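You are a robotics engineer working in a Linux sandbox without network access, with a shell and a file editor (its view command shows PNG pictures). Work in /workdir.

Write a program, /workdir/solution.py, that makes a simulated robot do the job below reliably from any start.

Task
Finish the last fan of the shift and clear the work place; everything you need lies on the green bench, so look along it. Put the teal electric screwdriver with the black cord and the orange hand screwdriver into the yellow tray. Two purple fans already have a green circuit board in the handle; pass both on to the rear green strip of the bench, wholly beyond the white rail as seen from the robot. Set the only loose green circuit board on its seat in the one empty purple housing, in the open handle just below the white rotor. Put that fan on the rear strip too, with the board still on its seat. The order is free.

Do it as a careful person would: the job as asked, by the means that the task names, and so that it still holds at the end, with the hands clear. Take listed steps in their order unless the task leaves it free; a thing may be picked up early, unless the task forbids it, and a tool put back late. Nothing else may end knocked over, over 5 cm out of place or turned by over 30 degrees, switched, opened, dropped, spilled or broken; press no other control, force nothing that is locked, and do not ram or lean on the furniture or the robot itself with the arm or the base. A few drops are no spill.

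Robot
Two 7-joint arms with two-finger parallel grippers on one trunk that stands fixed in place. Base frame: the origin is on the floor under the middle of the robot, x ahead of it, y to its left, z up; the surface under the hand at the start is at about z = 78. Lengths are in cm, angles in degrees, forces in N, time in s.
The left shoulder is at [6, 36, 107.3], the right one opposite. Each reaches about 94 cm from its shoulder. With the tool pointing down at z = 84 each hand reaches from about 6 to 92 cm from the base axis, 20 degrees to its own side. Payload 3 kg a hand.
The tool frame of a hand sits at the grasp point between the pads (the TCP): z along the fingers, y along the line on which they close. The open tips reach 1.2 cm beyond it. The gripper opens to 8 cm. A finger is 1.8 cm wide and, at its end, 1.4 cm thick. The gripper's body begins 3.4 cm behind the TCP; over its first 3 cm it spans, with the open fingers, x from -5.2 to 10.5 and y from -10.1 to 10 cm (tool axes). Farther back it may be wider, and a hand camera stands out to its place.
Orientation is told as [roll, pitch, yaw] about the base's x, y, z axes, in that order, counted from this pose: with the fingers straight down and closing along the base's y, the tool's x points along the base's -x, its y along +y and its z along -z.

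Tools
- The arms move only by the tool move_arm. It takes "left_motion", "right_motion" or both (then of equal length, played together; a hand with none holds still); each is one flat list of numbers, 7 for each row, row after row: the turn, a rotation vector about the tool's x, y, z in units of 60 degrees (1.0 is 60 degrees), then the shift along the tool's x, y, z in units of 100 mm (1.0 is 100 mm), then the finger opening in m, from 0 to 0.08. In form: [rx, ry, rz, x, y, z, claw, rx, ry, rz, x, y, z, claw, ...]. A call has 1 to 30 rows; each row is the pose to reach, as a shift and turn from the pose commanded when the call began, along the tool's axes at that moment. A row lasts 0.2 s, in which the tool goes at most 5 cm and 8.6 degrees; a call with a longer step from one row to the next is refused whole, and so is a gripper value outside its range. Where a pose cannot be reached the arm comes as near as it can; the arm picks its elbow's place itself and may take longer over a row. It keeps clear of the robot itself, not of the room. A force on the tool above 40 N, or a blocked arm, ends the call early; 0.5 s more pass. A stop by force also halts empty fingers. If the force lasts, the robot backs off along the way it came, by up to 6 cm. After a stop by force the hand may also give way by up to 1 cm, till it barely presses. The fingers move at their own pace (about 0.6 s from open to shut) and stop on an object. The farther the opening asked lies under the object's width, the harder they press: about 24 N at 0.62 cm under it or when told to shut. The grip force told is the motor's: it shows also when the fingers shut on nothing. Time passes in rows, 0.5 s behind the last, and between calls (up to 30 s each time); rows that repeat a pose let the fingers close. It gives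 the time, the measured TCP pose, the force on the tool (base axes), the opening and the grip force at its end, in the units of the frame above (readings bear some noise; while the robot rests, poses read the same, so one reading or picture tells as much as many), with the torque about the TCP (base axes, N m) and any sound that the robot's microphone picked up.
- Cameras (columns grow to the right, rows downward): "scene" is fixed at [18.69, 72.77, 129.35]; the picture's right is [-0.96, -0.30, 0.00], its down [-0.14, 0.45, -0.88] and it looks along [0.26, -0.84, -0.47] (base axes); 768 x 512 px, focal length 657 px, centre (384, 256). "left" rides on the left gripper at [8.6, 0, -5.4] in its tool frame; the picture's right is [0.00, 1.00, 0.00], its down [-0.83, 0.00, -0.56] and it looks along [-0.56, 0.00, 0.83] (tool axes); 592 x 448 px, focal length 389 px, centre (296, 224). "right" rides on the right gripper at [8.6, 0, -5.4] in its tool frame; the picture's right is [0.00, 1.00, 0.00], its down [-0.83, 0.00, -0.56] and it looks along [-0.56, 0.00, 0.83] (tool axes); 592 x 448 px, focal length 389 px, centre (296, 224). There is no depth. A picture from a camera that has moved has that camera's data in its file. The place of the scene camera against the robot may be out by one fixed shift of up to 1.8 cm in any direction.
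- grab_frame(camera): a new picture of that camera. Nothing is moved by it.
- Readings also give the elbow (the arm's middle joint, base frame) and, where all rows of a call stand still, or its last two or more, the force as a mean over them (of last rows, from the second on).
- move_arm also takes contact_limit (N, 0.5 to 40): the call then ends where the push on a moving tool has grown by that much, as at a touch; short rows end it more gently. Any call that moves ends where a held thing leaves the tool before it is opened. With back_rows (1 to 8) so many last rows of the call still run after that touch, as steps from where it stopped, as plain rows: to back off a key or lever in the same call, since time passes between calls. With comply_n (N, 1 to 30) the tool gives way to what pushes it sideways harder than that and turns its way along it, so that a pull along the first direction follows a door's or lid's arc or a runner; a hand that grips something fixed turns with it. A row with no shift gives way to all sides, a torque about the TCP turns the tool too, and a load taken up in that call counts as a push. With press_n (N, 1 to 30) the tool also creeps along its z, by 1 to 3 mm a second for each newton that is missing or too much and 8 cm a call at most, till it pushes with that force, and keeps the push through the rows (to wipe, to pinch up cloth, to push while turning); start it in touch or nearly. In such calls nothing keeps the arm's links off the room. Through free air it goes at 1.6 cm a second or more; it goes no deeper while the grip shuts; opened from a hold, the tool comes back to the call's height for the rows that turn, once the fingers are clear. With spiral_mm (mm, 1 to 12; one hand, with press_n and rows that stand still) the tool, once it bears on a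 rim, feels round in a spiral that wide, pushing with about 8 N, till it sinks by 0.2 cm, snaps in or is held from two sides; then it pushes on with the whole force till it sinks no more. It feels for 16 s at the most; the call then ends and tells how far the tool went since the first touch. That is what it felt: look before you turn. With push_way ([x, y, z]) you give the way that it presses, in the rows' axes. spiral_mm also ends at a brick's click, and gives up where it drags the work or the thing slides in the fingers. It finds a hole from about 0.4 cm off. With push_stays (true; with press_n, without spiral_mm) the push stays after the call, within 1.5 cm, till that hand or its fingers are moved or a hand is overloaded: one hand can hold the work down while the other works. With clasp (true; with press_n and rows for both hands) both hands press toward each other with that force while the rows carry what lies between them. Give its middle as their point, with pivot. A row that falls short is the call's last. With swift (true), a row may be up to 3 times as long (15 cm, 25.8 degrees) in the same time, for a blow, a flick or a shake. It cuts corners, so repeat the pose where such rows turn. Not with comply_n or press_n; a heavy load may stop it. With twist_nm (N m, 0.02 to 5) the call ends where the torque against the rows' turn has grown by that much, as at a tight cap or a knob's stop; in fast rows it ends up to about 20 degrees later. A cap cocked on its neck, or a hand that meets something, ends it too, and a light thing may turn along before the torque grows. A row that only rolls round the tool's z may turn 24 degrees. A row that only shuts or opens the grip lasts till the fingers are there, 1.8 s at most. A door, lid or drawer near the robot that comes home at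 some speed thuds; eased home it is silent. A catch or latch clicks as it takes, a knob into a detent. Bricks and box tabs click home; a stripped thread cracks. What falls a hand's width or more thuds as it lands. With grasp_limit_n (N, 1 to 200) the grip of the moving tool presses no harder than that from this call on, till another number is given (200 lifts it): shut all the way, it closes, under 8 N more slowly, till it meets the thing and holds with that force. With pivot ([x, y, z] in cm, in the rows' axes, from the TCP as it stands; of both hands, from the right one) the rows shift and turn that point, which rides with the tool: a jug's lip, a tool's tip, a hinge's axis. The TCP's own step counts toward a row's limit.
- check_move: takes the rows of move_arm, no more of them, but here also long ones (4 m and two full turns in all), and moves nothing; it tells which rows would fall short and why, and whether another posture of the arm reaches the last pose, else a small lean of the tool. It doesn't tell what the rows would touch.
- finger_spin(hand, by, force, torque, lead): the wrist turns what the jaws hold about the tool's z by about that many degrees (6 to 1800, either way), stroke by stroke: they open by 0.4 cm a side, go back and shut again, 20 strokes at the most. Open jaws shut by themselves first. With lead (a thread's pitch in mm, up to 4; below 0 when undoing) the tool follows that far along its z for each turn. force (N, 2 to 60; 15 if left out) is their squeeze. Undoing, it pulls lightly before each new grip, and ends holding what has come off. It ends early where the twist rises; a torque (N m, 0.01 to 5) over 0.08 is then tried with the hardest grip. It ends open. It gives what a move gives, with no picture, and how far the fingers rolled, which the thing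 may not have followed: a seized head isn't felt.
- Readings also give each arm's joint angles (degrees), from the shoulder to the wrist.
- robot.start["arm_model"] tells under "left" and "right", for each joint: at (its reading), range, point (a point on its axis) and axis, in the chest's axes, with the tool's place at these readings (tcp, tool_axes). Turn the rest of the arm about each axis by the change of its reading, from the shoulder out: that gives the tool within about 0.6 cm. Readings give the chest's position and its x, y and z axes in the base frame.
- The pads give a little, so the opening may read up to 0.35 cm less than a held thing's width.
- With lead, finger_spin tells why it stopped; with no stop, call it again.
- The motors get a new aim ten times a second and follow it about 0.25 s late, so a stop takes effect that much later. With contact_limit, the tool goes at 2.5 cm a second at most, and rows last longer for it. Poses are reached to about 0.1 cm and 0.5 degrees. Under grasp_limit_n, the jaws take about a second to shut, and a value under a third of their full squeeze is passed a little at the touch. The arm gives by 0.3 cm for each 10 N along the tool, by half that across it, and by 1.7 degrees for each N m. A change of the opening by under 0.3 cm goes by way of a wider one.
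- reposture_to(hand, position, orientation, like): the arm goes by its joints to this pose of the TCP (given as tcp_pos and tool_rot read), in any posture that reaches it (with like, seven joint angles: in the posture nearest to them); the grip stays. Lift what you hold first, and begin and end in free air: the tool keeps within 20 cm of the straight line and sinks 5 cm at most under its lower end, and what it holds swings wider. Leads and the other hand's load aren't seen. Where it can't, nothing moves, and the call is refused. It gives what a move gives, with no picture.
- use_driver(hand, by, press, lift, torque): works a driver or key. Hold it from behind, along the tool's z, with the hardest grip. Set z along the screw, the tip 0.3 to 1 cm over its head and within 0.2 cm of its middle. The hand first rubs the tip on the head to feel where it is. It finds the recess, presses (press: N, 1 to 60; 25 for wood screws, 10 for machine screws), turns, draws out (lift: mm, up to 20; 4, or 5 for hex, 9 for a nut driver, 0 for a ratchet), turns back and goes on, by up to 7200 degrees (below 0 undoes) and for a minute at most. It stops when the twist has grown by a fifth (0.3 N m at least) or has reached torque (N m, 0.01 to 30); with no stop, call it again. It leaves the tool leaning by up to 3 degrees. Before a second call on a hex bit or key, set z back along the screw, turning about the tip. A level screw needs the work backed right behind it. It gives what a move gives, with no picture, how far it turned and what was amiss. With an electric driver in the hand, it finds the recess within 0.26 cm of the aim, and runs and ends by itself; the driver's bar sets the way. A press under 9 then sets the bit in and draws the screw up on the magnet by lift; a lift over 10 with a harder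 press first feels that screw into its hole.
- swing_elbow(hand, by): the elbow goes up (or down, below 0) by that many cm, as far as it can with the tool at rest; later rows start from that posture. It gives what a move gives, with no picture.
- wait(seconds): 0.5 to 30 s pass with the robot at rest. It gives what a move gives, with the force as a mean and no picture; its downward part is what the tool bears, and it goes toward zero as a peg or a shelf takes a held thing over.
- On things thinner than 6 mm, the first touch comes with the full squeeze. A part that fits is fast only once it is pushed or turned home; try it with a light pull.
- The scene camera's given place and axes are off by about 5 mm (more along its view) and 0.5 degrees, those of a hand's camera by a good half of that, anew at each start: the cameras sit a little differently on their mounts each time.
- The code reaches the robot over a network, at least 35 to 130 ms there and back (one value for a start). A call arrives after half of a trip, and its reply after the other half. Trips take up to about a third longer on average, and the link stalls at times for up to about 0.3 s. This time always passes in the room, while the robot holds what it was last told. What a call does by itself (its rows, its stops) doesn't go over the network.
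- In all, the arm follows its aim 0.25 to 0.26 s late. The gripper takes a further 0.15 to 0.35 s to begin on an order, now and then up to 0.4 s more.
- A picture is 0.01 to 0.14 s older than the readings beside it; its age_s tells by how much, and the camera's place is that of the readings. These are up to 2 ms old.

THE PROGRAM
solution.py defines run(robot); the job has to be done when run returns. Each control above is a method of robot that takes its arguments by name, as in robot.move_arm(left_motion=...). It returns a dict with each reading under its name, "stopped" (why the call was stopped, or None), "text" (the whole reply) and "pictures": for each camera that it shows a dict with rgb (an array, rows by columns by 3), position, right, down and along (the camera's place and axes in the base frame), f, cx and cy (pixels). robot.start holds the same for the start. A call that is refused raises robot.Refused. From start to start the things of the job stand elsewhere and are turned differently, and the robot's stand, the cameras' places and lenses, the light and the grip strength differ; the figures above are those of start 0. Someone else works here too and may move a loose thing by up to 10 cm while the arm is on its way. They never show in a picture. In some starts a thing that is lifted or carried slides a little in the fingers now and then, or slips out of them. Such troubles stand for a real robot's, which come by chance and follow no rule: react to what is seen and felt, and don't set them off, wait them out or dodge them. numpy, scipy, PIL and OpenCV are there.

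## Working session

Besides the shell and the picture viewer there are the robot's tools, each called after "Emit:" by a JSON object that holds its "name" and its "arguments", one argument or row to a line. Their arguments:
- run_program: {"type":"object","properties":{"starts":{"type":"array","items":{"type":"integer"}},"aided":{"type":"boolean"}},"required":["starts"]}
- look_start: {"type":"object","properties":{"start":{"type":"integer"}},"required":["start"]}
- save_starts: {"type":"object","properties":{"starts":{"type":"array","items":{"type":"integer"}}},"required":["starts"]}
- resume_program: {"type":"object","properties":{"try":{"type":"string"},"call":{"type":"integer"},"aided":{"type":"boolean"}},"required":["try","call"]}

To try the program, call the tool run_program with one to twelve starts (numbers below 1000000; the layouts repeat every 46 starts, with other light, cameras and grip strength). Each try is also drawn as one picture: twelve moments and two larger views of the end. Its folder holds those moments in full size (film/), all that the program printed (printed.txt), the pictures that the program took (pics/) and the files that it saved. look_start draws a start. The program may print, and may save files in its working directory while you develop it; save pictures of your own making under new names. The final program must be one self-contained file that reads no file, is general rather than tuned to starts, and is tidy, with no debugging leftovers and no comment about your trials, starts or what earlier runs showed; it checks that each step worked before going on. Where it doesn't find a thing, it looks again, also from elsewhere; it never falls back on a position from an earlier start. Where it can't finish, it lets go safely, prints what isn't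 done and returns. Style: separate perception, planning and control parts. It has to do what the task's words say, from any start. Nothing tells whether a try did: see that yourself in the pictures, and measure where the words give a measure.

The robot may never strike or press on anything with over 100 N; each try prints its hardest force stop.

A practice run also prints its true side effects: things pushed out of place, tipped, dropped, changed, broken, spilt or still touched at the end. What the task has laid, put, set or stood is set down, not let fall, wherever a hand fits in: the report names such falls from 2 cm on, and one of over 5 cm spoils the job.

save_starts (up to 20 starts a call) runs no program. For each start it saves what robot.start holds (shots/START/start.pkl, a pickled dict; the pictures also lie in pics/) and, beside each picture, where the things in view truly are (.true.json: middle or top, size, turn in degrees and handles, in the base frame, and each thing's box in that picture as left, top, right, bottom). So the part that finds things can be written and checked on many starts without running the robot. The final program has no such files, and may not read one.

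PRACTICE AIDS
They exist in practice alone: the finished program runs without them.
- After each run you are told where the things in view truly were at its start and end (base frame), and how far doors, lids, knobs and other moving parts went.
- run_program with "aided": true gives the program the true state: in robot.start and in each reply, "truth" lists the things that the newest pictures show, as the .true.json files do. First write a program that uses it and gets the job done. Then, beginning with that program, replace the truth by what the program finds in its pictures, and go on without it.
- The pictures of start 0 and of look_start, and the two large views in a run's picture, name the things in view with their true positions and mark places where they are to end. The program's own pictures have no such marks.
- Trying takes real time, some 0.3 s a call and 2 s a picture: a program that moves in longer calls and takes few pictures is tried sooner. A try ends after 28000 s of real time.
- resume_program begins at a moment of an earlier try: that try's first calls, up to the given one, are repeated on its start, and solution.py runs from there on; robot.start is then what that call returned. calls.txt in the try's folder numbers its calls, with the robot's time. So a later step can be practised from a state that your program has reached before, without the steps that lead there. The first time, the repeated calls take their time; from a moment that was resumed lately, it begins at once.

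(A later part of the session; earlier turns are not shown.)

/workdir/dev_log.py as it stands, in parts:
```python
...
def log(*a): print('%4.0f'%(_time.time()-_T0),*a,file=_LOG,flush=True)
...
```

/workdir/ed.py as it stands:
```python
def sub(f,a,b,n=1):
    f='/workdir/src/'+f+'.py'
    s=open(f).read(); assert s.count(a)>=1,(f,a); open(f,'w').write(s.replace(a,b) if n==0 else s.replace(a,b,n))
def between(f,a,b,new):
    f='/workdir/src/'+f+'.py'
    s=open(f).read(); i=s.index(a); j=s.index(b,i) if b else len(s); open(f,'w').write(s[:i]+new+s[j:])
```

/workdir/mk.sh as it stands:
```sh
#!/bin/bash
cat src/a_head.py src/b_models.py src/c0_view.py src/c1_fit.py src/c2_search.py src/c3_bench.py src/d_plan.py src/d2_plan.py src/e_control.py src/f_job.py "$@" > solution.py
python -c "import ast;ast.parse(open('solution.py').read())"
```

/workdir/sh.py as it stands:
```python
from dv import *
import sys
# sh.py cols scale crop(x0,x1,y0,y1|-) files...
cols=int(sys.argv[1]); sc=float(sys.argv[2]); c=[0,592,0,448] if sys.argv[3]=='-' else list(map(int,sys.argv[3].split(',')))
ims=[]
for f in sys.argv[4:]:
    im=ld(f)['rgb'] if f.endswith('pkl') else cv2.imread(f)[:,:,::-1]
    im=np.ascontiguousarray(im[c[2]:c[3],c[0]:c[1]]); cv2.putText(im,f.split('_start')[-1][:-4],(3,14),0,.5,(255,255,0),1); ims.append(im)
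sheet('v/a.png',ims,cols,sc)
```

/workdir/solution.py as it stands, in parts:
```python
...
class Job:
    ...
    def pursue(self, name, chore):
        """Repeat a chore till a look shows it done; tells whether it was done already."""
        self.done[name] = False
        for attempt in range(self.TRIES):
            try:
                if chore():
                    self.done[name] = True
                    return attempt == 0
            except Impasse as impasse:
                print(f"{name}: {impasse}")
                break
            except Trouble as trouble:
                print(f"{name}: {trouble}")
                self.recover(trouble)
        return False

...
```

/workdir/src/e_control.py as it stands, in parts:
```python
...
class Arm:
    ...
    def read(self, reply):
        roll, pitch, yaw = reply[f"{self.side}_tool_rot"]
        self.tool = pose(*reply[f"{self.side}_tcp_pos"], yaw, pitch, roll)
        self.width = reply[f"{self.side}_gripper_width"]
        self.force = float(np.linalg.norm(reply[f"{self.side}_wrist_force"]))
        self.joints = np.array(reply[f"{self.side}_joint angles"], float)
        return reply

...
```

Emit:
{"name": "run_program", "arguments": {
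  "starts": [138,139,140,141,142,143,144,145,146,148,149,152]
}}

```text
start 138: the program ran to its end; ended at 618 s after 283 calls; force stops 0; side effects: none; picture: runs/039_start138/film.png
truly, at the start (base frame, cm): electric screwdriver middle [29.7, -26.0, 79.9], turned 7.0 degrees; yellow tray middle [50.8, -39.7, 80.0], turned -91.0 degrees; hand screwdriver middle [47.1, 21.3, 79.5], turned -76.0 degrees; right finished fan housing middle [63.0, 18.7, 81.3], turned -93.0 degrees; rear bench strip top [84.0, 1.0, 78.0], turned -90.0 degrees; left finished fan housing middle [63.0, 28.0, 81.3], turned -96.0 degrees; circuit board middle [56.3, -17.8, 78.4], turned -155.0 degrees; current fan board seat top [37.2, -0.2, 80.8], turned 56.0 degrees; current fan housing middle [36.5, -0.1, 80.5], turned 56.0 degrees; display lead middle [62.0, 26.2, 82.6]; motor lead middle [61.5, 28.7, 82.4]; left finished fan rotor middle [67.8, 27.5, 82.8], turned to -0.0 degrees (shut 0.0, open 360.0); fitted circuit board middle [62.3, 27.7, 82.1], turned -96.0 degrees; motor lead middle [62.2, 20.5, 82.6]; narrow motor plug middle [58.4, 28.6, 81.6], turned 4.0 degrees; wide display plug middle [60.3, 25.6, 81.5], turned -96.0 degrees
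truly, at the end (base frame, cm): electric screwdriver middle [51.8, -39.4, 80.1], turned 66.0 degrees; yellow tray middle [50.8, -40.5, 80.0], turned -88.0 degrees; hand screwdriver middle [48.3, -45.6, 79.7], turned -14.0 degrees; right finished fan housing middle [81.7, 16.0, 80.5], turned -91.0 degrees; rear bench strip top [84.0, 1.0, 78.0], turned -90.0 degrees; left finished fan housing middle [81.2, 28.0, 80.5], turned -90.0 degrees; circuit board middle [79.8, -8.6, 81.2], turned 30.0 degrees; current fan board seat top [79.8, -8.6, 80.8], turned 30.0 degrees; current fan housing middle [79.2, -8.2, 80.5], turned 30.0 degrees; screwdriver plug middle [57.6, -71.0, 86.5], turned -90.0 degrees; screwdriver cord middle [42.7, -55.4, 79.6]; start lever middle [48.3, -40.5, 80.1], turned to -0.0 degrees (shut 0.0, open 8.0); torque ring middle [43.1, -35.0, 80.1], turned to 45.0 degrees (shut 0.0, open 180.0); screwdriver bit middle [40.4, -33.8, 80.1], turned to -0.0 degrees (shut 0.0, open 360.0)
truly, parts that move: left finished fan rotor turns from 0 (shut) to 360 (open) degrees: -0 at the start, -0 to 0.1 on the way, 0.1 at the end; voltage knob turns from 0 (shut) to 240 (open) degrees: 0 at the start, 0 to 0 on the way, 0 at the end; tester switch turns from 0 (shut) to 24 (open) degrees: -0 at the start, -0 to -0 on the way, -0 at the end; current fan rotor turns from 0 (shut) to 360 (open) degrees: -0 at the start, -0.1 to 0.8 on the way, 0.8 at the end; right finished fan rotor turns from 0 (shut) to 360 (open) degrees: -0 at the start, -0 to 0.1 on the way, 0.1 at the end; start lever turns from 0 (shut) to 8 (open) degrees: -0 at the start, -0 to -0 on the way, -0 at the end; direction switch slides from 0 (shut) to 14 (open) mm: 0 at the start, 0 to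 0 on the way, 0 at the end; screwdriver bit turns from 0 (shut) to 360 (open) degrees: -0 at the start, -0 to -0 on the way, -0 at the end
All done.

start 139: the program ran to its end; ended at 680 s after 328 calls; force stops 0; side effects: none; picture: runs/039_start139/film.png
truly, at the start (base frame, cm): electric screwdriver middle [29.7, -26.0, 79.9], turned 7.0 degrees; yellow tray middle [50.8, -39.7, 80.0], turned -91.0 degrees; hand screwdriver middle [28.2, 21.5, 79.5], turned -91.0 degrees; right finished fan housing middle [63.0, 18.7, 81.3], turned -93.0 degrees; rear bench strip top [84.0, 1.0, 78.0], turned -90.0 degrees; left finished fan housing middle [63.0, 28.0, 81.3], turned -96.0 degrees; circuit board middle [43.3, 8.2, 78.4], turned -77.0 degrees; current fan board seat top [42.7, -0.5, 80.8], turned 83.0 degrees; current fan housing middle [42.0, -0.8, 80.5], turned 83.0 degrees; screw tray middle [43.2, -14.9, 79.5], turned -100.0 degrees; motor lead middle [43.3, -2.3, 81.6]; narrow motor plug middle [46.5, -2.4, 80.8], turned -162.0 degrees; torque ring middle [29.0, -16.2, 79.9], turned to 45.0 degrees (shut 0.0, open 180.0); wide display plug middle [46.7, -0.5, 80.8], turned 168.0 degrees; display lead middle [43.7, 0.0, 81.6]; screwdriver bit middle [28.6, -13.2, 79.9], turned to -0.0 degrees (shut 0.0, open 360.0)
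truly, at the end (base frame, cm): electric screwdriver middle [52.5, -38.6, 80.1], turned 66.0 degrees; yellow tray middle [50.7, -40.6, 80.0], turned -88.0 degrees; hand screwdriver middle [48.5, -45.9, 79.7], turned -14.0 degrees; right finished fan housing middle [80.6, 16.1, 80.5], turned -90.0 degrees; rear bench strip top [84.0, 1.0, 78.0], turned -90.0 degrees; left finished fan housing middle [81.6, 28.1, 80.5], turned -91.0 degrees; screwdriver plug middle [57.6, -71.0, 86.5], turned -90.0 degrees; screwdriver cord middle [43.1, -55.3, 79.7]; start lever middle [49.0, -39.7, 80.1], turned to -0.0 degrees (shut 0.0, open 8.0); torque ring middle [43.8, -34.3, 80.1], turned to 45.0 degrees (shut 0.0, open 180.0); screwdriver bit middle [41.0, -33.1, 80.1], turned to 0.0 degrees (shut 0.0, open 360.0); direction switch middle [55.8, -36.8, 80.1], slid to 0.0 (shut 0.0, open 1.4)
truly, parts that move: torque ring turns from 0 (shut) to 180 (open) degrees: 45 at the start, 45 to 45 on the way, 45 at the end; screwdriver bit turns from 0 (shut) to 360 (open) degrees: -0 at the start, -0 to -0 on the way, 0 at the end; voltage knob turns from 0 (shut) to 240 (open) degrees: 0 at the start, 0 to 0 on the way, 0 at the end; tester switch turns from 0 (shut) to 24 (open) degrees: -0 at the start, -0 to -0 on the way, -0 at the end; current fan rotor turns from 0 (shut) to 360 (open) degrees: 0 at the start, -0.3 to 2.5 on the way, 2.5 at the end; left finished fan rotor turns from 0 (shut) to 360 (open) degrees: -0 at the start, -0 to 0.2 on the way, 0.2 at the end; right finished fan rotor turns from 0 (shut) to 360 (open) degrees: -0 at the start, -0.5 to -0 on the way, -0.5 at the end; direction switch slides from 0 (shut) to 14 (open) mm: 0 at the start, 0 to 0 on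 the way, 0 at the end
All done.

start 140: the program ran to its end; ended at 702 s after 359 calls; force stops 0; side effects: none; picture: runs/039_start140/film.png
truly, at the start (base frame, cm): electric screwdriver middle [34.7, -26.0, 79.9], turned 7.0 degrees; yellow tray middle [54.6, -41.8, 80.0], turned -10.0 degrees; hand screwdriver middle [55.1, 30.9, 79.5], turned 89.0 degrees; right finished fan housing middle [68.0, 18.7, 81.3], turned -93.0 degrees; rear bench strip top [89.0, 1.0, 78.0], turned -90.0 degrees; left finished fan housing middle [68.0, 28.0, 81.3], turned -96.0 degrees; circuit board middle [60.7, -1.1, 78.4], turned -145.0 degrees; current fan board seat top [47.3, 3.2, 80.8], turned 132.0 degrees; current fan housing middle [47.0, 2.5, 80.5], turned 132.0 degrees; display lead middle [67.0, 26.2, 82.6]; motor lead middle [67.2, 20.5, 82.6]; narrow motor plug middle [63.4, 28.6, 81.6], turned 4.0 degrees; wide display plug middle [63.3, 18.7, 81.6], turned 57.0 degrees; motor lead middle [66.5, 28.7, 82.4]; wide display plug middle [65.3, 25.6, 81.5], turned -96.0 degrees; display lead middle [66.3, 18.0, 82.4]
truly, at the end (base frame, cm): electric screwdriver middle [53.0, -43.6, 80.6], turned 16.0 degrees; yellow tray middle [54.6, -41.9, 80.0], turned -9.0 degrees; hand screwdriver middle [60.5, -40.2, 79.8], turned -83.0 degrees; right finished fan housing middle [86.6, 15.9, 80.5], turned -90.0 degrees; rear bench strip top [89.0, 1.0, 78.0], turned -90.0 degrees; left finished fan housing middle [86.6, 27.9, 80.5], turned -91.0 degrees; circuit board middle [81.3, -15.5, 81.2], turned 179.0 degrees; current fan board seat top [81.2, -15.4, 80.8], turned 179.0 degrees; current fan housing middle [81.5, -16.1, 80.5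], turned 179.0 degrees; screwdriver cord middle [44.9, -66.3, 79.2]; screwdriver plug middle [62.6, -71.0, 86.5], turned -90.0 degrees; start lever middle [49.9, -41.6, 80.4], turned to -0.0 degrees (shut 0.0, open 8.0); torque ring middle [50.7, -34.1, 79.8], turned to 45.0 degrees (shut 0.0, open 180.0); screwdriver bit middle [49.9, -31.3, 79.5], turned to 0.0 degrees (shut 0.0, open 360.0)
truly, parts that move: voltage knob turns from 0 (shut) to 240 (open) degrees: 0 at the start, 0 to 0 on the way, 0 at the end; tester switch turns from 0 (shut) to 24 (open) degrees: -0 at the start, -0 to -0 on the way, -0 at the end; current fan rotor turns from 0 (shut) to 360 (open) degrees: 0 at the start, 0 to 1.5 on the way, 1.5 at the end; start lever turns from 0 (shut) to 8 (open) degrees: -0 at the start, -0 to -0 on the way, -0 at the end; direction switch slides from 0 (shut) to 14 (open) mm: 0 at the start, 0 to 0 on the way, 0 at the end; screwdriver bit turns from 0 (shut) to 360 (open) degrees: -0 at the start, -0 to -0 on the way, 0 at the end; torque ring turns from 0 (shut) to 180 (open) degrees: 45 at the start, 45 to 45 on the way, 45 at the end; right finished fan rotor turns from 0 (shut) to 360 (open) degrees: -0 at the start, -0.1 to -0 on the way, -0.1 at the end
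All done.

start 141: the program ran to its end; ended at 719 s after 330 calls; force stops 0; side effects: none; picture: runs/039_start141/film.png
truly, at the start (base frame, cm): electric screwdriver middle [29.7, -26.0, 79.9], turned 7.0 degrees; yellow tray middle [51.9, -40.0, 80.0], turned 171.0 degrees; hand screwdriver middle [42.9, 17.9, 79.5], turned -84.0 degrees; right finished fan housing middle [63.0, 18.7, 81.3], turned -93.0 degrees; rear bench strip top [84.0, 1.0, 78.0], turned -90.0 degrees; left finished fan housing middle [63.0, 28.0, 81.3], turned -96.0 degrees; circuit board middle [53.5, 0.7, 78.4], turned 171.0 degrees; current fan housing middle [34.8, 1.4, 80.5], turned -91.0 degrees; display lead middle [62.0, 26.2, 82.6]; motor lead middle [61.5, 28.7, 82.4]; narrow motor plug middle [58.4, 28.6, 81.6], turned 4.0 degrees; fitted circuit board middle [62.3, 27.7, 82.1], turned -96.0 degrees; motor lead middle [62.2, 20.5, 82.6]; wide display plug middle [60.3, 25.6, 81.5], turned -96.0 degrees; narrow motor plug middle [60.6, 21.5, 81.5], turned -93.0 degrees; display lead middle [61.3, 18.0, 82.4]
truly, at the end (base frame, cm): electric screwdriver middle [51.1, -42.0, 80.6], turned 17.0 degrees; yellow tray middle [51.9, -40.0, 80.0], turned 171.0 degrees; hand screwdriver middle [57.9, -37.9, 79.0], turned -84.0 degrees; right finished fan housing middle [81.3, 16.0, 80.5], turned -90.0 degrees; rear bench strip top [84.0, 1.0, 78.0], turned -90.0 degrees; left finished fan housing middle [81.2, 27.9, 80.5], turned -90.0 degrees; circuit board middle [80.5, -6.5, 81.2], turned -61.0 degrees; current fan board seat top [80.5, -6.6, 80.8], turned -60.0 degrees; current fan housing middle [80.9, -6.0, 80.5], turned -60.0 degrees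; screwdriver plug middle [57.6, -71.0, 86.5], turned -90.0 degrees; screwdriver cord middle [39.1, -63.3, 79.2]; direction switch middle [54.6, -43.3, 80.8], slid to 0.0 (shut 0.0, open 1.4); start lever middle [48.0, -40.1, 80.4], turned to -0.0 degrees (shut 0.0, open 8.0); torque ring middle [48.6, -32.6, 79.8], turned to 45.0 degrees (shut 0.0, open 180.0); screwdriver bit middle [47.8, -29.7, 79.5], turned to -0.0 degrees (shut 0.0, open 360.0)
truly, parts that move: voltage knob turns from 0 (shut) to 240 (open) degrees: 0 at the start, 0 to 0 on the way, 0 at the end; tester switch turns from 0 (shut) to 24 (open) degrees: -0 at the start, -0 to -0 on the way, -0 at the end; current fan rotor turns from 0 (shut) to 360 (open) degrees: 0 at the start, -1 to 0.3 on the way, -0.9 at the end; left finished fan rotor turns from 0 (shut) to 360 (open) degrees: -0 at the start, -0 to 0.1 on the way, 0.1 at the end; right finished fan rotor turns from 0 (shut) to 360 (open) degrees: -0 at the start, -0 to 0.3 on the way, 0.3 at the end; direction switch slides from 0 (shut) to 14 (open) mm: 0 at the start, 0 to 0.2 on the way, 0 at the end; start lever turns from 0 (shut) to 8 (open) degrees: -0 at the start, -0 to -0 on the way, -0 at the end; screwdriver bit turns from 0 (shut) to 360 (open) degrees: -0 at the start, -0 to -0 on the way, -0 at the end
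hand screwdriver into the tray: the hand screwdriver is no longer where it was
All done.

start 142: the program ran to its end; ended at 657 s after 339 calls; force stops 0; side effects: none; picture: runs/039_start142/film.png
truly, at the start (base frame, cm): electric screwdriver middle [34.7, -16.0, 79.9], turned 7.0 degrees; yellow tray middle [55.8, -29.7, 80.0], turned -91.0 degrees; hand screwdriver middle [43.9, 32.3, 79.5], turned -175.0 degrees; right finished fan housing middle [68.0, 28.7, 81.3], turned -93.0 degrees; rear bench strip top [89.0, 11.0, 78.0], turned -90.0 degrees; left finished fan housing middle [68.0, 38.0, 81.3], turned -96.0 degrees; circuit board middle [61.8, 8.0, 78.4], turned 147.0 degrees; current fan board seat top [45.9, 13.9, 80.8], turned -68.0 degrees; current fan housing middle [46.4, 14.4, 80.5], turned -68.0 degrees; screw tray middle [48.2, -4.9, 79.5], turned -100.0 degrees; current fan rotor middle [50.9, 16.2, 82.0], turned to 0.0 degrees (shut 0.0, open 360.0); motor lead middle [44.5, 15.1, 81.6]; wide display plug middle [63.3, 28.7, 81.6], turned 57.0 degrees; narrow motor plug middle [63.4, 38.6, 81.6], turned 4.0 degrees; display lead middle [66.3, 28.0, 82.4]; display lead middle [45.3, 12.9, 81.6]
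truly, at the end (base frame, cm): electric screwdriver middle [57.5, -28.9, 80.2], turned 64.0 degrees; yellow tray middle [55.8, -29.7, 80.0], turned -91.0 degrees; hand screwdriver middle [53.0, -34.7, 79.8], turned -16.0 degrees; right finished fan housing middle [86.4, 25.9, 80.5], turned -90.0 degrees; voltage knob middle [45.8, 74.7, 84.9], turned to 0.0 degrees (shut 0.0, open 240.0); screwdriver plug middle [62.6, -61.0, 86.5], turned -90.0 degrees; tester switch middle [39.7, 74.7, 83.9], turned to -0.0 degrees (shut 0.0, open 24.0); screwdriver cord middle [54.8, -53.6, 79.4]; motor tester middle [45.5, 80.5, 81.0], turned -90.0 degrees; start lever middle [54.0, -29.9, 80.2], turned to -0.0 degrees (shut 0.0, open 8.0)
truly, parts that move: current fan rotor turns from 0 (shut) to 360 (open) degrees: 0 at the start, 0 to 1.9 on the way, 1.2 at the end; screwdriver bit turns from 0 (shut) to 360 (open) degrees: -0 at the start, -0 to -0 on the way, -0 at the end; right finished fan rotor turns from 0 (shut) to 360 (open) degrees: -0 at the start, -0.2 to -0 on the way, -0.2 at the end; voltage knob turns from 0 (shut) to 240 (open) degrees: 0 at the start, 0 to 0 on the way, 0 at the end; tester switch turns from 0 (shut) to 24 (open) degrees: -0 at the start, -0 to -0 on the way, -0 at the end; direction switch slides from 0 (shut) to 14 (open) mm: 0 at the start, 0 to 0.1 on the way, 0.1 at the end; start lever turns from 0 (shut) to 8 (open) degrees: -0 at the start, -0 to -0 on the way, -0 at the end; torque ring turns from 0 (shut) to 180 (open) degrees: 45 at the start, 45 to 45 on the way, 45 at the end
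All done.

start 143: the program ran to its end; ended at 631 s after 362 calls; force stops 0; side effects: none; picture: runs/039_start143/film.png
truly, at the start (base frame, cm): electric screwdriver middle [34.8, -20.9, 79.9], turned 7.0 degrees; yellow tray middle [58.8, -36.6, 80.1], turned 176.0 degrees; hand screwdriver middle [43.4, 21.9, 79.5], turned -7.0 degrees; right finished fan housing middle [68.0, 23.7, 81.3], turned -93.0 degrees; rear bench strip top [89.0, 6.0, 78.0], turned -90.0 degrees; left finished fan housing middle [68.0, 33.0, 81.3], turned -96.0 degrees; circuit board middle [60.0, -7.8, 78.4], turned -173.0 degrees; current fan board seat top [48.8, 7.6, 80.8], turned -135.0 degrees; current fan housing middle [49.5, 7.4, 80.5], turned -135.0 degrees; narrow motor plug middle [63.4, 33.6, 81.6], turned 4.0 degrees; motor lead middle [66.4, 33.7, 82.4]; display lead middle [67.0, 31.3, 82.6]; fitted circuit board middle [67.3, 32.8, 82.1], turned -96.0 degrees; wide display plug middle [65.3, 30.7, 81.5], turned -96.0 degrees; motor lead middle [67.2, 25.5, 82.6]; narrow motor plug middle [65.6, 26.5, 81.5], turned -93.0 degrees
truly, at the end (base frame, cm): electric screwdriver middle [57.7, -38.7, 80.6], turned 22.0 degrees; yellow tray middle [58.9, -36.6, 80.0], turned 176.0 degrees; hand screwdriver middle [64.2, -34.3, 79.8], turned -78.0 degrees; right finished fan housing middle [86.5, 21.8, 80.5], turned -90.0 degrees; rear bench strip top [89.0, 6.0, 78.0], turned -90.0 degrees; left finished fan housing middle [86.2, 34.0, 80.5], turned -90.0 degrees; circuit board middle [83.2, 8.7, 81.2], turned -151.0 degrees; current fan board seat top [83.2, 8.8, 80.8], turned -151.0 degrees; current fan housing middle [83.8, 8.3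, 80.5], turned -151.0 degrees; tester switch middle [39.7, 69.7, 83.9], turned to -0.0 degrees (shut 0.0, open 24.0); screwdriver plug middle [62.6, -66.0, 86.5], turned -90.0 degrees; screwdriver cord middle [49.4, -62.4, 79.2]; motor tester middle [45.5, 75.5, 81.0], turned -90.0 degrees; start lever middle [54.4, -37.1, 80.4], turned to -0.0 degrees (shut 0.0, open 8.0); direction switch middle [61.3, -39.7, 80.8], slid to 0.0 (shut 0.0, open 1.4); torque ring middle [54.4, -29.6, 79.8], turned to 44.8 degrees (shut 0.0, open 180.0)
truly, parts that move: tester switch turns from 0 (shut) to 24 (open) degrees: -0 at the start, -0 to -0 on the way, -0 at the end; voltage knob turns from 0 (shut) to 240 (open) degrees: 0 at the start, 0 to 0 on the way, 0 at the end; current fan rotor turns from 0 (shut) to 360 (open) degrees: 0 at the start, -0.1 to 6.1 on the way, 6.1 at the end; screwdriver bit turns from 0 (shut) to 360 (open) degrees: -0 at the start, -0 to -0 on the way, 0 at the end; torque ring turns from 0 (shut) to 180 (open) degrees: 45 at the start, 44.8 to 45 on the way, 44.8 at the end; right finished fan rotor turns from 0 (shut) to 360 (open) degrees: -0 at the start, -0 to 0.1 on the way, 0.1 at the end; direction switch slides from 0 (shut) to 14 (open) mm: 0 at the start, 0 to 0.6 on the way, 0 at the end; start lever turns from 0 (shut) to 8 (open) degrees: -0 at the start, -0 to -0 on the way, -0 at the end
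All done.

start 144: the program ran to its end; ended at 742 s after 352 calls; force stops 0; side effects: none; picture: runs/039_start144/film.png
truly, at the start (base frame, cm): electric screwdriver middle [29.7, -26.0, 79.9], turned 7.0 degrees; yellow tray middle [50.8, -39.7, 80.0], turned -91.0 degrees; hand screwdriver middle [47.3, 36.3, 79.5], turned -88.0 degrees; right finished fan housing middle [63.0, 18.7, 81.3], turned -93.0 degrees; rear bench strip top [84.0, 1.0, 78.0], turned -90.0 degrees; left finished fan housing middle [63.0, 28.0, 81.3], turned -96.0 degrees; circuit board middle [46.7, 10.2, 78.4], turned -77.0 degrees; current fan board seat top [37.8, 10.4, 80.8], turned -170.0 degrees; current fan housing middle [38.2, 9.8, 80.5], turned -170.0 degrees; screw tray middle [43.2, -14.9, 79.5], turned -100.0 degrees; display lead middle [62.0, 26.2, 82.6]; motor lead middle [61.5, 28.7, 82.4]; narrow motor plug middle [58.4, 28.6, 81.6], turned 4.0 degrees; fitted circuit board middle [62.3, 27.7, 82.1], turned -96.0 degrees; motor lead middle [62.2, 20.5, 82.6]; wide display plug middle [60.3, 25.6, 81.5], turned -96.0 degrees
truly, at the end (base frame, cm): electric screwdriver middle [52.6, -38.6, 80.1], turned 64.0 degrees; yellow tray middle [51.0, -39.9, 80.0], turned -90.0 degrees; hand screwdriver middle [48.2, -45.0, 79.8], turned -15.0 degrees; right finished fan housing middle [81.3, 16.2, 80.5], turned -89.0 degrees; left finished fan housing middle [81.1, 28.0, 80.5], turned -90.0 degrees; circuit board middle [76.2, 2.9, 81.2], turned -180.0 degrees; current fan board seat top [76.2, 2.9, 80.8], turned -180.0 degrees; current fan housing middle [76.5, 2.3, 80.5], turned -180.0 degrees; screwdriver plug middle [57.6, -71.0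, 86.5], turned -90.0 degrees; screwdriver cord middle [43.3, -55.2, 79.6]; start lever middle [49.1, -39.6, 80.1], turned to -0.0 degrees (shut 0.0, open 8.0); torque ring middle [43.9, -34.0, 80.1], turned to 45.1 degrees (shut 0.0, open 180.0); screwdriver bit middle [41.2, -32.7, 80.1], turned to 0.0 degrees (shut 0.0, open 360.0); direction switch middle [55.9, -37.0, 80.1], slid to 0.0 (shut 0.0, open 1.4)
truly, parts that move: voltage knob turns from 0 (shut) to 240 (open) degrees: 0 at the start, 0 to 0 on the way, 0 at the end; tester switch turns from 0 (shut) to 24 (open) degrees: -0 at the start, -0 to -0 on the way, -0 at the end; current fan rotor turns from 0 (shut) to 360 (open) degrees: 0 at the start, -4 to 0.6 on the way, 0.6 at the end; left finished fan rotor turns from 0 (shut) to 360 (open) degrees: -0 at the start, -0.2 to -0 on the way, -0.2 at the end; right finished fan rotor turns from 0 (shut) to 360 (open) degrees: -0 at the start, -0 to -0 on the way, -0 at the end; start lever turns from 0 (shut) to 8 (open) degrees: -0 at the start, -0 to -0 on the way, -0 at the end; direction switch slides from 0 (shut) to 14 (open) mm: 0 at the start, 0 to 0.2 on the way, 0 at the end; screwdriver bit turns from 0 (shut) to 360 (open) degrees: -0 at the start, -0 to -0 on the way, 0 at the end
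All done.

start 145: the program ran to its end; ended at 672 s after 318 calls; force stops 0; side effects: none; picture: runs/039_start145/film.png
truly, at the start (base frame, cm): electric screwdriver middle [34.7, -21.0, 79.9], turned 7.0 degrees; yellow tray middle [55.8, -34.7, 80.0], turned -91.0 degrees; hand screwdriver middle [51.9, 35.0, 79.5], turned 96.0 degrees; right finished fan housing middle [68.0, 23.7, 81.3], turned -93.0 degrees; rear bench strip top [89.0, 6.0, 78.0], turned -90.0 degrees; left finished fan housing middle [68.0, 33.0, 81.3], turned -96.0 degrees; circuit board middle [61.9, -12.7, 78.4], turned 79.0 degrees; current fan board seat top [47.0, 11.4, 80.8], turned -124.0 degrees; current fan housing middle [47.8, 11.3, 80.5], turned -124.0 degrees; narrow motor plug middle [63.4, 33.6, 81.6], turned 4.0 degrees; motor lead middle [66.5, 33.7, 82.4]; display lead middle [67.0, 31.2, 82.6]; wide display plug middle [65.3, 30.6, 81.5], turned -96.0 degrees; fitted circuit board middle [67.3, 32.7, 82.1], turned -96.0 degrees; narrow motor plug middle [65.6, 26.5, 81.5], turned -93.0 degrees; wide display plug middle [63.3, 23.7, 81.6], turned 57.0 degrees
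truly, at the end (base frame, cm): electric screwdriver middle [57.4, -33.7, 80.1], turned 63.0 degrees; yellow tray middle [55.8, -34.7, 80.0], turned -91.0 degrees; hand screwdriver middle [53.0, -40.0, 79.8], turned -15.0 degrees; right finished fan housing middle [86.6, 19.8, 80.5], turned -90.0 degrees; rear bench strip top [89.0, 6.0, 78.0], turned -90.0 degrees; left finished fan housing middle [86.5, 32.0, 80.5], turned -90.0 degrees; circuit board middle [83.0, -15.5, 81.2], turned -150.0 degrees; current fan board seat top [83.0, -15.4, 80.8], turned -151.0 degrees; current fan housing middle [83.6, -15.8, 80.5], turned -151.0 degrees; voltage knob middle [45.8, 69.7, 84.9], turned to 0.0 degrees (shut 0.0, open 240.0); screwdriver plug middle [62.6, -66.0, 86.5], turned -90.0 degrees; screwdriver cord middle [54.9, -58.6, 79.5]; motor tester middle [45.5, 75.5, 81.0], turned -90.0 degrees; start lever middle [53.9, -34.6, 80.1], turned to -0.0 degrees (shut 0.0, open 8.0); tester cord middle [59.3, 80.3, 79.0]; torque ring middle [48.9, -28.9, 80.1], turned to 45.0 degrees (shut 0.0, open 180.0)
truly, parts that move: voltage knob turns from 0 (shut) to 240 (open) degrees: 0 at the start, 0 to 0 on the way, 0 at the end; tester switch turns from 0 (shut) to 24 (open) degrees: -0 at the start, -0 to -0 on the way, -0 at the end; current fan rotor turns from 0 (shut) to 360 (open) degrees: -0 at the start, -0.3 to 1.3 on the way, 1 at the end; right finished fan rotor turns from 0 (shut) to 360 (open) degrees: -0 at the start, -0.3 to -0 on the way, -0.3 at the end; start lever turns from 0 (shut) to 8 (open) degrees: -0 at the start, -0 to -0 on the way, -0 at the end; direction switch slides from 0 (shut) to 14 (open) mm: 0 at the start, 0 to 1.1 on the way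, 0 at the end; torque ring turns from 0 (shut) to 180 (open) degrees: 45 at the start, 45 to 45 on the way, 45 at the end; screwdriver bit turns from 0 (shut) to 360 (open) degrees: -0 at the start, -0 to -0 on the way, 0 at the end
All done.

start 146: the program ran to its end; ended at 573 s after 286 calls; force stops 0; side effects: none; picture: runs/039_start146/film.png
truly, at the start (base frame, cm): electric screwdriver middle [34.7, -16.0, 79.9], turned 7.0 degrees; yellow tray middle [55.8, -29.7, 80.0], turned -91.0 degrees; hand screwdriver middle [45.1, 31.7, 79.5], turned 3.0 degrees; right finished fan housing middle [68.0, 28.7, 81.3], turned -93.0 degrees; rear bench strip top [89.0, 11.0, 78.0], turned -90.0 degrees; left finished fan housing middle [68.0, 38.0, 81.3], turned -96.0 degrees; circuit board middle [61.9, 14.2, 78.4], turned 77.0 degrees; current fan board seat top [38.5, 11.1, 80.8], turned -35.0 degrees; current fan housing middle [38.6, 11.8, 80.5], turned -35.0 degrees; screw tray middle [48.2, -4.9, 79.5], turned -100.0 degrees; narrow motor plug middle [63.4, 38.6, 81.6], turned 4.0 degrees; motor lead middle [66.5, 38.7, 82.4]; display lead middle [67.0, 36.2, 82.6]; wide display plug middle [65.3, 35.6, 81.5], turned -96.0 degrees; wide display plug middle [63.3, 28.7, 81.6], turned 57.0 degrees; fitted circuit board middle [67.3, 37.7, 82.1], turned -96.0 degrees
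truly, at the end (base frame, cm): electric screwdriver middle [57.6, -28.9, 80.2], turned 63.0 degrees; yellow tray middle [55.8, -29.7, 80.0], turned -91.0 degrees; hand screwdriver middle [52.7, -34.7, 79.8], turned -16.0 degrees; right finished fan housing middle [86.1, 26.1, 80.5], turned -89.0 degrees; rear bench strip top [89.0, 11.0, 78.0], turned -90.0 degrees; left finished fan housing middle [86.3, 38.0, 80.5], turned -90.0 degrees; circuit board middle [83.3, -8.7, 81.2], turned -29.0 degrees; current fan board seat top [83.3, -8.7, 80.8], turned -29.0 degrees; current fan housing middle [83.4, -8.0, 80.5], turned -29.0 degrees; screwdriver plug middle [62.6, -61.0, 86.5], turned -90.0 degrees; voltage knob middle [45.8, 74.7, 84.9], turned to 0.0 degrees (shut 0.0, open 240.0); screwdriver cord middle [54.8, -53.7, 79.4]; motor tester middle [45.5, 80.5, 81.0], turned -90.0 degrees; start lever middle [54.0, -29.7, 80.2], turned to -0.0 degrees (shut 0.0, open 8.0)
truly, parts that move: current fan rotor turns from 0 (shut) to 360 (open) degrees: 0 at the start, -0.1 to 1.3 on the way, 0.8 at the end; voltage knob turns from 0 (shut) to 240 (open) degrees: 0 at the start, 0 to 0 on the way, 0 at the end; screwdriver bit turns from 0 (shut) to 360 (open) degrees: -0 at the start, -0 to -0 on the way, -0 at the end; torque ring turns from 0 (shut) to 180 (open) degrees: 45 at the start, 45 to 45 on the way, 45 at the end; right finished fan rotor turns from 0 (shut) to 360 (open) degrees: -0 at the start, -0.2 to -0 on the way, -0.2 at the end; left finished fan rotor turns from 0 (shut) to 360 (open) degrees: -0 at the start, -0 to 0.2 on the way, 0.2 at the end; direction switch slides from 0 (shut) to 14 (open) mm: 0 at the start, 0 to 0 on the way, 0 at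 the end; start lever turns from 0 (shut) to 8 (open) degrees: -0 at the start, -0 to -0 on the way, -0 at the end
All done.

start 148: the program ran to its end; ended at 645 s after 302 calls; force stops 0; side effects: none; picture: runs/039_start148/film.png
truly, at the start (base frame, cm): electric screwdriver middle [24.8, -20.9, 79.9], turned 7.0 degrees; yellow tray middle [46.0, -38.1, 80.0], turned 178.0 degrees; hand screwdriver middle [37.8, 29.9, 79.5], turned -74.0 degrees; right finished fan housing middle [58.0, 23.7, 81.3], turned -93.0 degrees; rear bench strip top [79.0, 6.0, 78.0], turned -90.0 degrees; left finished fan housing middle [58.0, 33.0, 81.3], turned -96.0 degrees; circuit board middle [52.8, 10.7, 78.4], turned -113.0 degrees; current fan board seat top [26.6, 6.2, 80.8], turned 1.0 degrees; current fan housing middle [26.3, 6.9, 80.5], turned 1.0 degrees; narrow motor plug middle [53.4, 33.6, 81.6], turned 4.0 degrees; display lead middle [57.0, 31.3, 82.6]; motor lead middle [56.4, 33.7, 82.4]; wide display plug middle [55.3, 30.7, 81.5], turned -96.0 degrees; motor lead middle [57.2, 25.5, 82.6]; wide display plug middle [53.3, 23.7, 81.6], turned 57.0 degrees; screw tray middle [38.2, -9.9, 79.5], turned -100.0 degrees
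truly, at the end (base frame, cm): electric screwdriver middle [44.9, -40.4, 80.6], turned 23.0 degrees; yellow tray middle [46.1, -38.2, 80.0], turned 178.0 degrees; hand screwdriver middle [51.6, -35.3, 79.8], turned -75.0 degrees; right finished fan housing middle [76.4, 19.8, 80.5], turned -90.0 degrees; rear bench strip top [79.0, 6.0, 78.0], turned -90.0 degrees; left finished fan housing middle [76.6, 31.9, 80.5], turned -90.0 degrees; circuit board middle [72.0, 5.4, 81.2], turned 0.0 degrees; current fan board seat top [72.0, 5.4, 80.8], turned 0.0 degrees; current fan housing middle [71.7, 6.1, 80.5], turned 0.0 degrees; screwdriver plug middle [52.6, -66.0, 86.5], turned -90.0 degrees; voltage knob middle [35.8, 69.7, 84.9], turned to 0.0 degrees (shut 0.0, open 240.0); screwdriver cord middle [34.3, -58.8, 79.2]; motor tester middle [35.5, 75.5, 81.0], turned -90.0 degrees; direction switch middle [48.5, -41.3, 80.8], slid to -0.0 (shut 0.0, open 1.4); start lever middle [41.6, -38.8, 80.4], turned to -0.0 degrees (shut 0.0, open 8.0); tester cord middle [49.2, 80.3, 79.0]
truly, parts that move: voltage knob turns from 0 (shut) to 240 (open) degrees: 0 at the start, 0 to 0 on the way, 0 at the end; current fan rotor turns from 0 (shut) to 360 (open) degrees: 0 at the start, 0 to 1.2 on the way, 0.8 at the end; right finished fan rotor turns from 0 (shut) to 360 (open) degrees: -0 at the start, -0.2 to -0 on the way, -0.2 at the end; left finished fan rotor turns from 0 (shut) to 360 (open) degrees: -0 at the start, -0.2 to -0 on the way, -0.2 at the end; direction switch slides from 0 (shut) to 14 (open) mm: 0 at the start, 0 to 0.3 on the way, -0 at the end; torque ring turns from 0 (shut) to 180 (open) degrees: 45 at the start, 45 to 45 on the way, 45 at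 the end; screwdriver bit turns from 0 (shut) to 360 (open) degrees: -0 at the start, -0 to -0 on the way, 0 at the end; start lever turns from 0 (shut) to 8 (open) degrees: -0 at the start, -0 to -0 on the way, -0 at the end
All done.

start 149: the program ran to its end; ended at 603 s after 319 calls; force stops 0; side effects: none; picture: runs/039_start149/film.png
truly, at the start (base frame, cm): electric screwdriver middle [24.8, -10.9, 79.9], turned 7.0 degrees; yellow tray middle [44.8, -22.9, 80.0], turned 179.0 degrees; hand screwdriver middle [35.1, 34.9, 79.5], turned 28.0 degrees; right finished fan housing middle [58.0, 33.7, 81.3], turned -93.0 degrees; rear bench strip top [79.0, 16.0, 78.0], turned -90.0 degrees; left finished fan housing middle [58.0, 43.0, 81.3], turned -96.0 degrees; circuit board middle [41.8, 22.4, 78.4], turned -97.0 degrees; current fan board seat top [32.1, 14.7, 80.8], turned -89.0 degrees; current fan housing middle [32.8, 15.0, 80.5], turned -89.0 degrees; screw tray middle [38.2, 0.1, 79.5], turned -100.0 degrees; current fan rotor middle [37.6, 15.1, 82.0], turned to 0.0 degrees (shut 0.0, open 360.0); direction switch middle [28.0, -12.8, 79.9], slid to 0.0 (shut 0.0, open 1.4); torque ring middle [24.0, -1.2, 79.9], turned to 45.0 degrees (shut 0.0, open 180.0); wide display plug middle [53.3, 33.7, 81.6], turned 57.0 degrees; screwdriver bit middle [23.6, 1.8, 79.9], turned to -0.0 degrees (shut 0.0, open 360.0); display lead middle [56.3, 33.0, 82.4]
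truly, at the end (base frame, cm): electric screwdriver middle [43.7, -25.2, 80.6], turned 24.0 degrees; yellow tray middle [44.8, -22.9, 80.0], turned 179.0 degrees; hand screwdriver middle [50.0, -19.9, 79.8], turned -75.0 degrees; right finished fan housing middle [76.4, 32.1, 80.5], turned -90.0 degrees; rear bench strip top [79.0, 16.0, 78.0], turned -90.0 degrees; left finished fan housing middle [76.2, 44.1, 80.5], turned -90.0 degrees; circuit board middle [75.3, 20.1, 81.2], turned -120.0 degrees; current fan board seat top [75.3, 20.2, 80.8], turned -120.0 degrees; current fan housing middle [76.0, 20.1, 80.5], turned -120.0 degrees; screwdriver plug middle [52.6, -56.0, 86.5], turned -90.0 degrees; screwdriver cord middle [38.8, -52.1, 79.1]; voltage knob middle [35.8, 79.7, 84.9], turned to 0.0 degrees (shut 0.0, open 240.0); motor tester middle [35.5, 85.5, 81.0], turned -90.0 degrees
truly, parts that move: current fan rotor turns from 0 (shut) to 360 (open) degrees: 0 at the start, -0.3 to 0.5 on the way, 0.1 at the end; direction switch slides from 0 (shut) to 14 (open) mm: 0 at the start, 0 to 0 on the way, -0 at the end; torque ring turns from 0 (shut) to 180 (open) degrees: 45 at the start, 45 to 45 on the way, 45 at the end; screwdriver bit turns from 0 (shut) to 360 (open) degrees: -0 at the start, -0 to -0 on the way, 0 at the end; right finished fan rotor turns from 0 (shut) to 360 (open) degrees: -0 at the start, -0 to 0.3 on the way, 0.3 at the end; left finished fan rotor turns from 0 (shut) to 360 (open) degrees: -0 at the start, -0.2 to -0 on the way, -0.2 at the end; voltage knob turns from 0 (shut) to 240 (open) degrees: 0 at the start, 0 to 0 on the way, 0 at the end; start lever turns from 0 (shut) to 8 (open) degrees: -0 at the start, -0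 to -0 on the way, -0 at the end
All done.

start 152: the program ran to its end; ended at 768 s after 399 calls; force stops 0; side effects: none; picture: runs/039_start152/film.png
truly, at the start (base frame, cm): electric screwdriver middle [29.7, -26.0, 79.9], turned 7.0 degrees; yellow tray middle [50.8, -39.7, 80.0], turned -91.0 degrees; hand screwdriver middle [35.7, 16.2, 79.5], turned 67.0 degrees; right finished fan housing middle [63.0, 18.7, 81.3], turned -93.0 degrees; rear bench strip top [84.0, 1.0, 78.0], turned -90.0 degrees; left finished fan housing middle [63.0, 28.0, 81.3], turned -96.0 degrees; circuit board middle [52.2, -0.6, 78.4], turned 68.0 degrees; current fan board seat top [37.1, -0.3, 80.8], turned -89.0 degrees; current fan housing middle [37.8, 0.0, 80.5], turned -89.0 degrees; motor lead middle [62.2, 20.5, 82.6]; display lead middle [61.3, 18.0, 82.4]; wide display plug middle [58.3, 18.7, 81.6], turned 57.0 degrees; display lead middle [62.0, 26.2, 82.6]; fitted circuit board middle [62.3, 18.5, 82.1], turned -93.0 degrees; narrow motor plug middle [60.6, 21.5, 81.5], turned -93.0 degrees; motor lead middle [61.5, 28.7, 82.4]
truly, at the end (base frame, cm): electric screwdriver middle [52.5, -38.8, 80.1], turned 64.0 degrees; yellow tray middle [50.8, -39.7, 80.0], turned -91.0 degrees; hand screwdriver middle [48.0, -44.8, 79.8], turned -16.0 degrees; screwdriver plug middle [57.6, -71.0, 86.5], turned -90.0 degrees; screwdriver cord middle [46.8, -58.7, 79.4]; start lever middle [49.0, -39.7, 80.1], turned to -0.0 degrees (shut 0.0, open 8.0); torque ring middle [44.0, -34.1, 80.1], turned to 45.0 degrees (shut 0.0, open 180.0); direction switch middle [55.9, -37.2, 80.1], slid to 0.0 (shut 0.0, open 1.4); screwdriver bit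 middle [41.3, -32.7, 80.1], turned to 0.5 degrees (shut 0.0, open 360.0)
truly, parts that move: voltage knob turns from 0 (shut) to 240 (open) degrees: 0 at the start, 0 to 0 on the way, 0 at the end; tester switch turns from 0 (shut) to 24 (open) degrees: -0 at the start, -0 to -0 on the way, -0 at the end; current fan rotor turns from 0 (shut) to 360 (open) degrees: 0 at the start, -1.7 to 5.2 on the way, 2.5 at the end; left finished fan rotor turns from 0 (shut) to 360 (open) degrees: -0 at the start, -0 to 0.1 on the way, 0.1 at the end; right finished fan rotor turns from 0 (shut) to 360 (open) degrees: -0 at the start, -0 to -0 on the way, -0 at the end; start lever turns from 0 (shut) to 8 (open) degrees: -0 at the start, -0 to -0 on the way, -0 at the end; direction switch slides from 0 (shut) to 14 (open) mm: 0 at the start, 0 to 0.1 on the way, 0 at the end; screwdriver bit turns from 0 (shut) to 360 (open) degrees: -0 at the start, -0 to 0.5 on the way, 0.5 at the end
board onto its seat: the held thing left the fingers
All done.
```

```bash
cd /workdir; cat > fin.py <<'E'
# fin.py RUN starts... : last board-on-fan view and last tray view of each start
import sys,re,subprocess
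run=sys.argv[1]; fs=[]
for s in sys.argv[2:]:
    d=f'runs/{run}_start{s}'; L=open(d+'/log.txt').read()
    b=re.findall(r'fit_tilted_board \[v(\d+) v(\d+) v(\d+)',L)[-1]; t=re.findall(r'confirm v(\d+) yellow',L)[-1]
    fs+=[f'{d}/v{b[0]}.pkl',f'{d}/v{t}.pkl']
    print(s,re.findall(r'seated \w+ \(.*\)',L)[-1],len(re.findall('TROUBLE',L)))
subprocess.run(['python','sh.py','4','0.6','-']+fs)
E
python fin.py 039 141 139 142 152; grep -A16 "pursue  hand screw" runs/039_start141/log.txt | head -32 | cut -c1-170
```

```text
141 seated True (-0.04 0.02 0.04|-0.3 1.1 -0.0) 1
139 seated True (-0.03 -0.03 0.04|0.0 0.7 0.7) 0
142 seated True (-0.06 -0.03 0.03|0.2 -0.0 -0.8) 0
152 seated True (-0.03 -0.04 0.04|0.0 1.1 -0.0) 1
 809 > pursue  hand screwdriver into the tray 
 815    confirm v44 yellow tray fit0.52(51.62 -39.95 78.00|171.2 0.0 0.0) moved 0.7
 821    confirm v45 hand screwdriver fit0.85(42.81 17.82 78.00|-84.3 0.0 0.0) moved 0.2
 821 > bring  hand screwdriver(42.81 17.82 78.00|-84.3 0.0 0.0) right g(-4.30 0.00 1.90|180.0 -0.0 0.0) -> (57.18 -38.08 78.30|-83.4 -0.0 0.0)
 828    still v46 0.05 (-0.01 -0.03 0.00|-0.5 -0.0 0.0)
 828  ! bring Trouble the hand screwdriver is no longer where it was
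 828    TROUBLE Trouble the hand screwdriver is no longer where it was (42.45 22.16 84.85|95.9 0.1 0.1) [19, 54, 49, 92, -47, 57, -13]
 828    release at (42.45 22.16 84.85|95.9 0.1 0.1) w 5.18 F 0.6
 841    confirm v47 yellow tray fit0.40(52.05 -39.83 78.00|-9.6 0.0 0.0) moved 0.4
 844    unwind right (38.76 17.41 102.00|185.7 34.2 0.0) [-63, -29, 123, 123, -15, 23, -105]
 851    confirm v48 hand screwdriver fit0.29(46.17 26.95 80.00|110.9 0.0 0.0) moved 9.9
 864    fit_leaning_driver hand screwdriver [v48 v49 v50] (46.17 26.95 80.00|110.9 0.0 0.0) => fit0.23(46.63 26.90 78.48|114.7 -8.6 0.0)
 870    confirm v52 hand screwdriver fit0.75(51.01 17.35 78.00|-61.7 0.0 0.0) moved 0.3
 870 > bring  hand screwdriver(51.01 17.35 78.00|-61.7 0.0 0.0) right g(-4.30 0.00 1.90|180.0 -0.0 0.0) -> (57.62 -38.03 78.30|-84.2 -0.0 0.0)
 877    still v53 0.56 (0.06 0.13 0.00|-0.3 -0.0 0.0)
 885    carry n 37 z 82.1..84.5 mid [65.0, -5.0, 82.0] w 3.2
 925    release at (57.39 -33.59 80.26|96.2 0.2 0.0) w 3.2 F 2.1
--
1208 > pursue  hand screwdriver into the tray 
1214    confirm v70 yellow tray fit0.51(51.91 -39.88 78.00|171.4 0.0 0.0) moved 0.2
1218    confirm v71 hand screwdriver fit0.36(57.90 -37.86 78.00|-87.1 0.0 0.0) moved 0.1
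1218 > pursue  electric screwdriver into the tray 
1222    confirm v72 yellow tray fit0.46(51.68 -39.92 78.00|172.9 0.0 0.0) moved 0.2
1232    confirm v73 electric screwdriver fit0.48(51.29 -42.06 78.00|106.2 0.0 0.0) moved 0.2
1239 end
```

View /workdir/v/a.png

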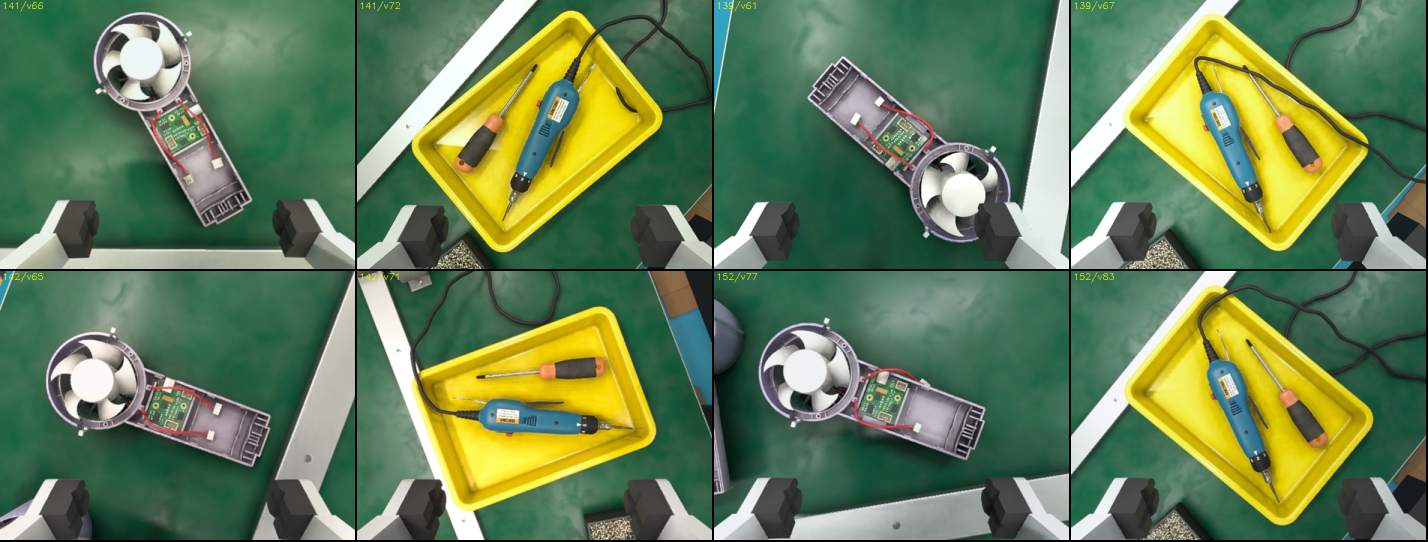

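```bash
cd /workdir && cp -r src src_v39 && python - <<'E'
from ed import *
sub('f_job','''            except Trouble as trouble:
                print(f"{name}: {trouble}")
''','''            except (Trouble, np.linalg.LinAlgError) as trouble:
                print(f"{name}: {trouble}")
''')
E
./mk.sh dev_log.py; python -m pyflakes solution.py 2>&1 | head
```

```text
python3.13: No module named pyflakes
```

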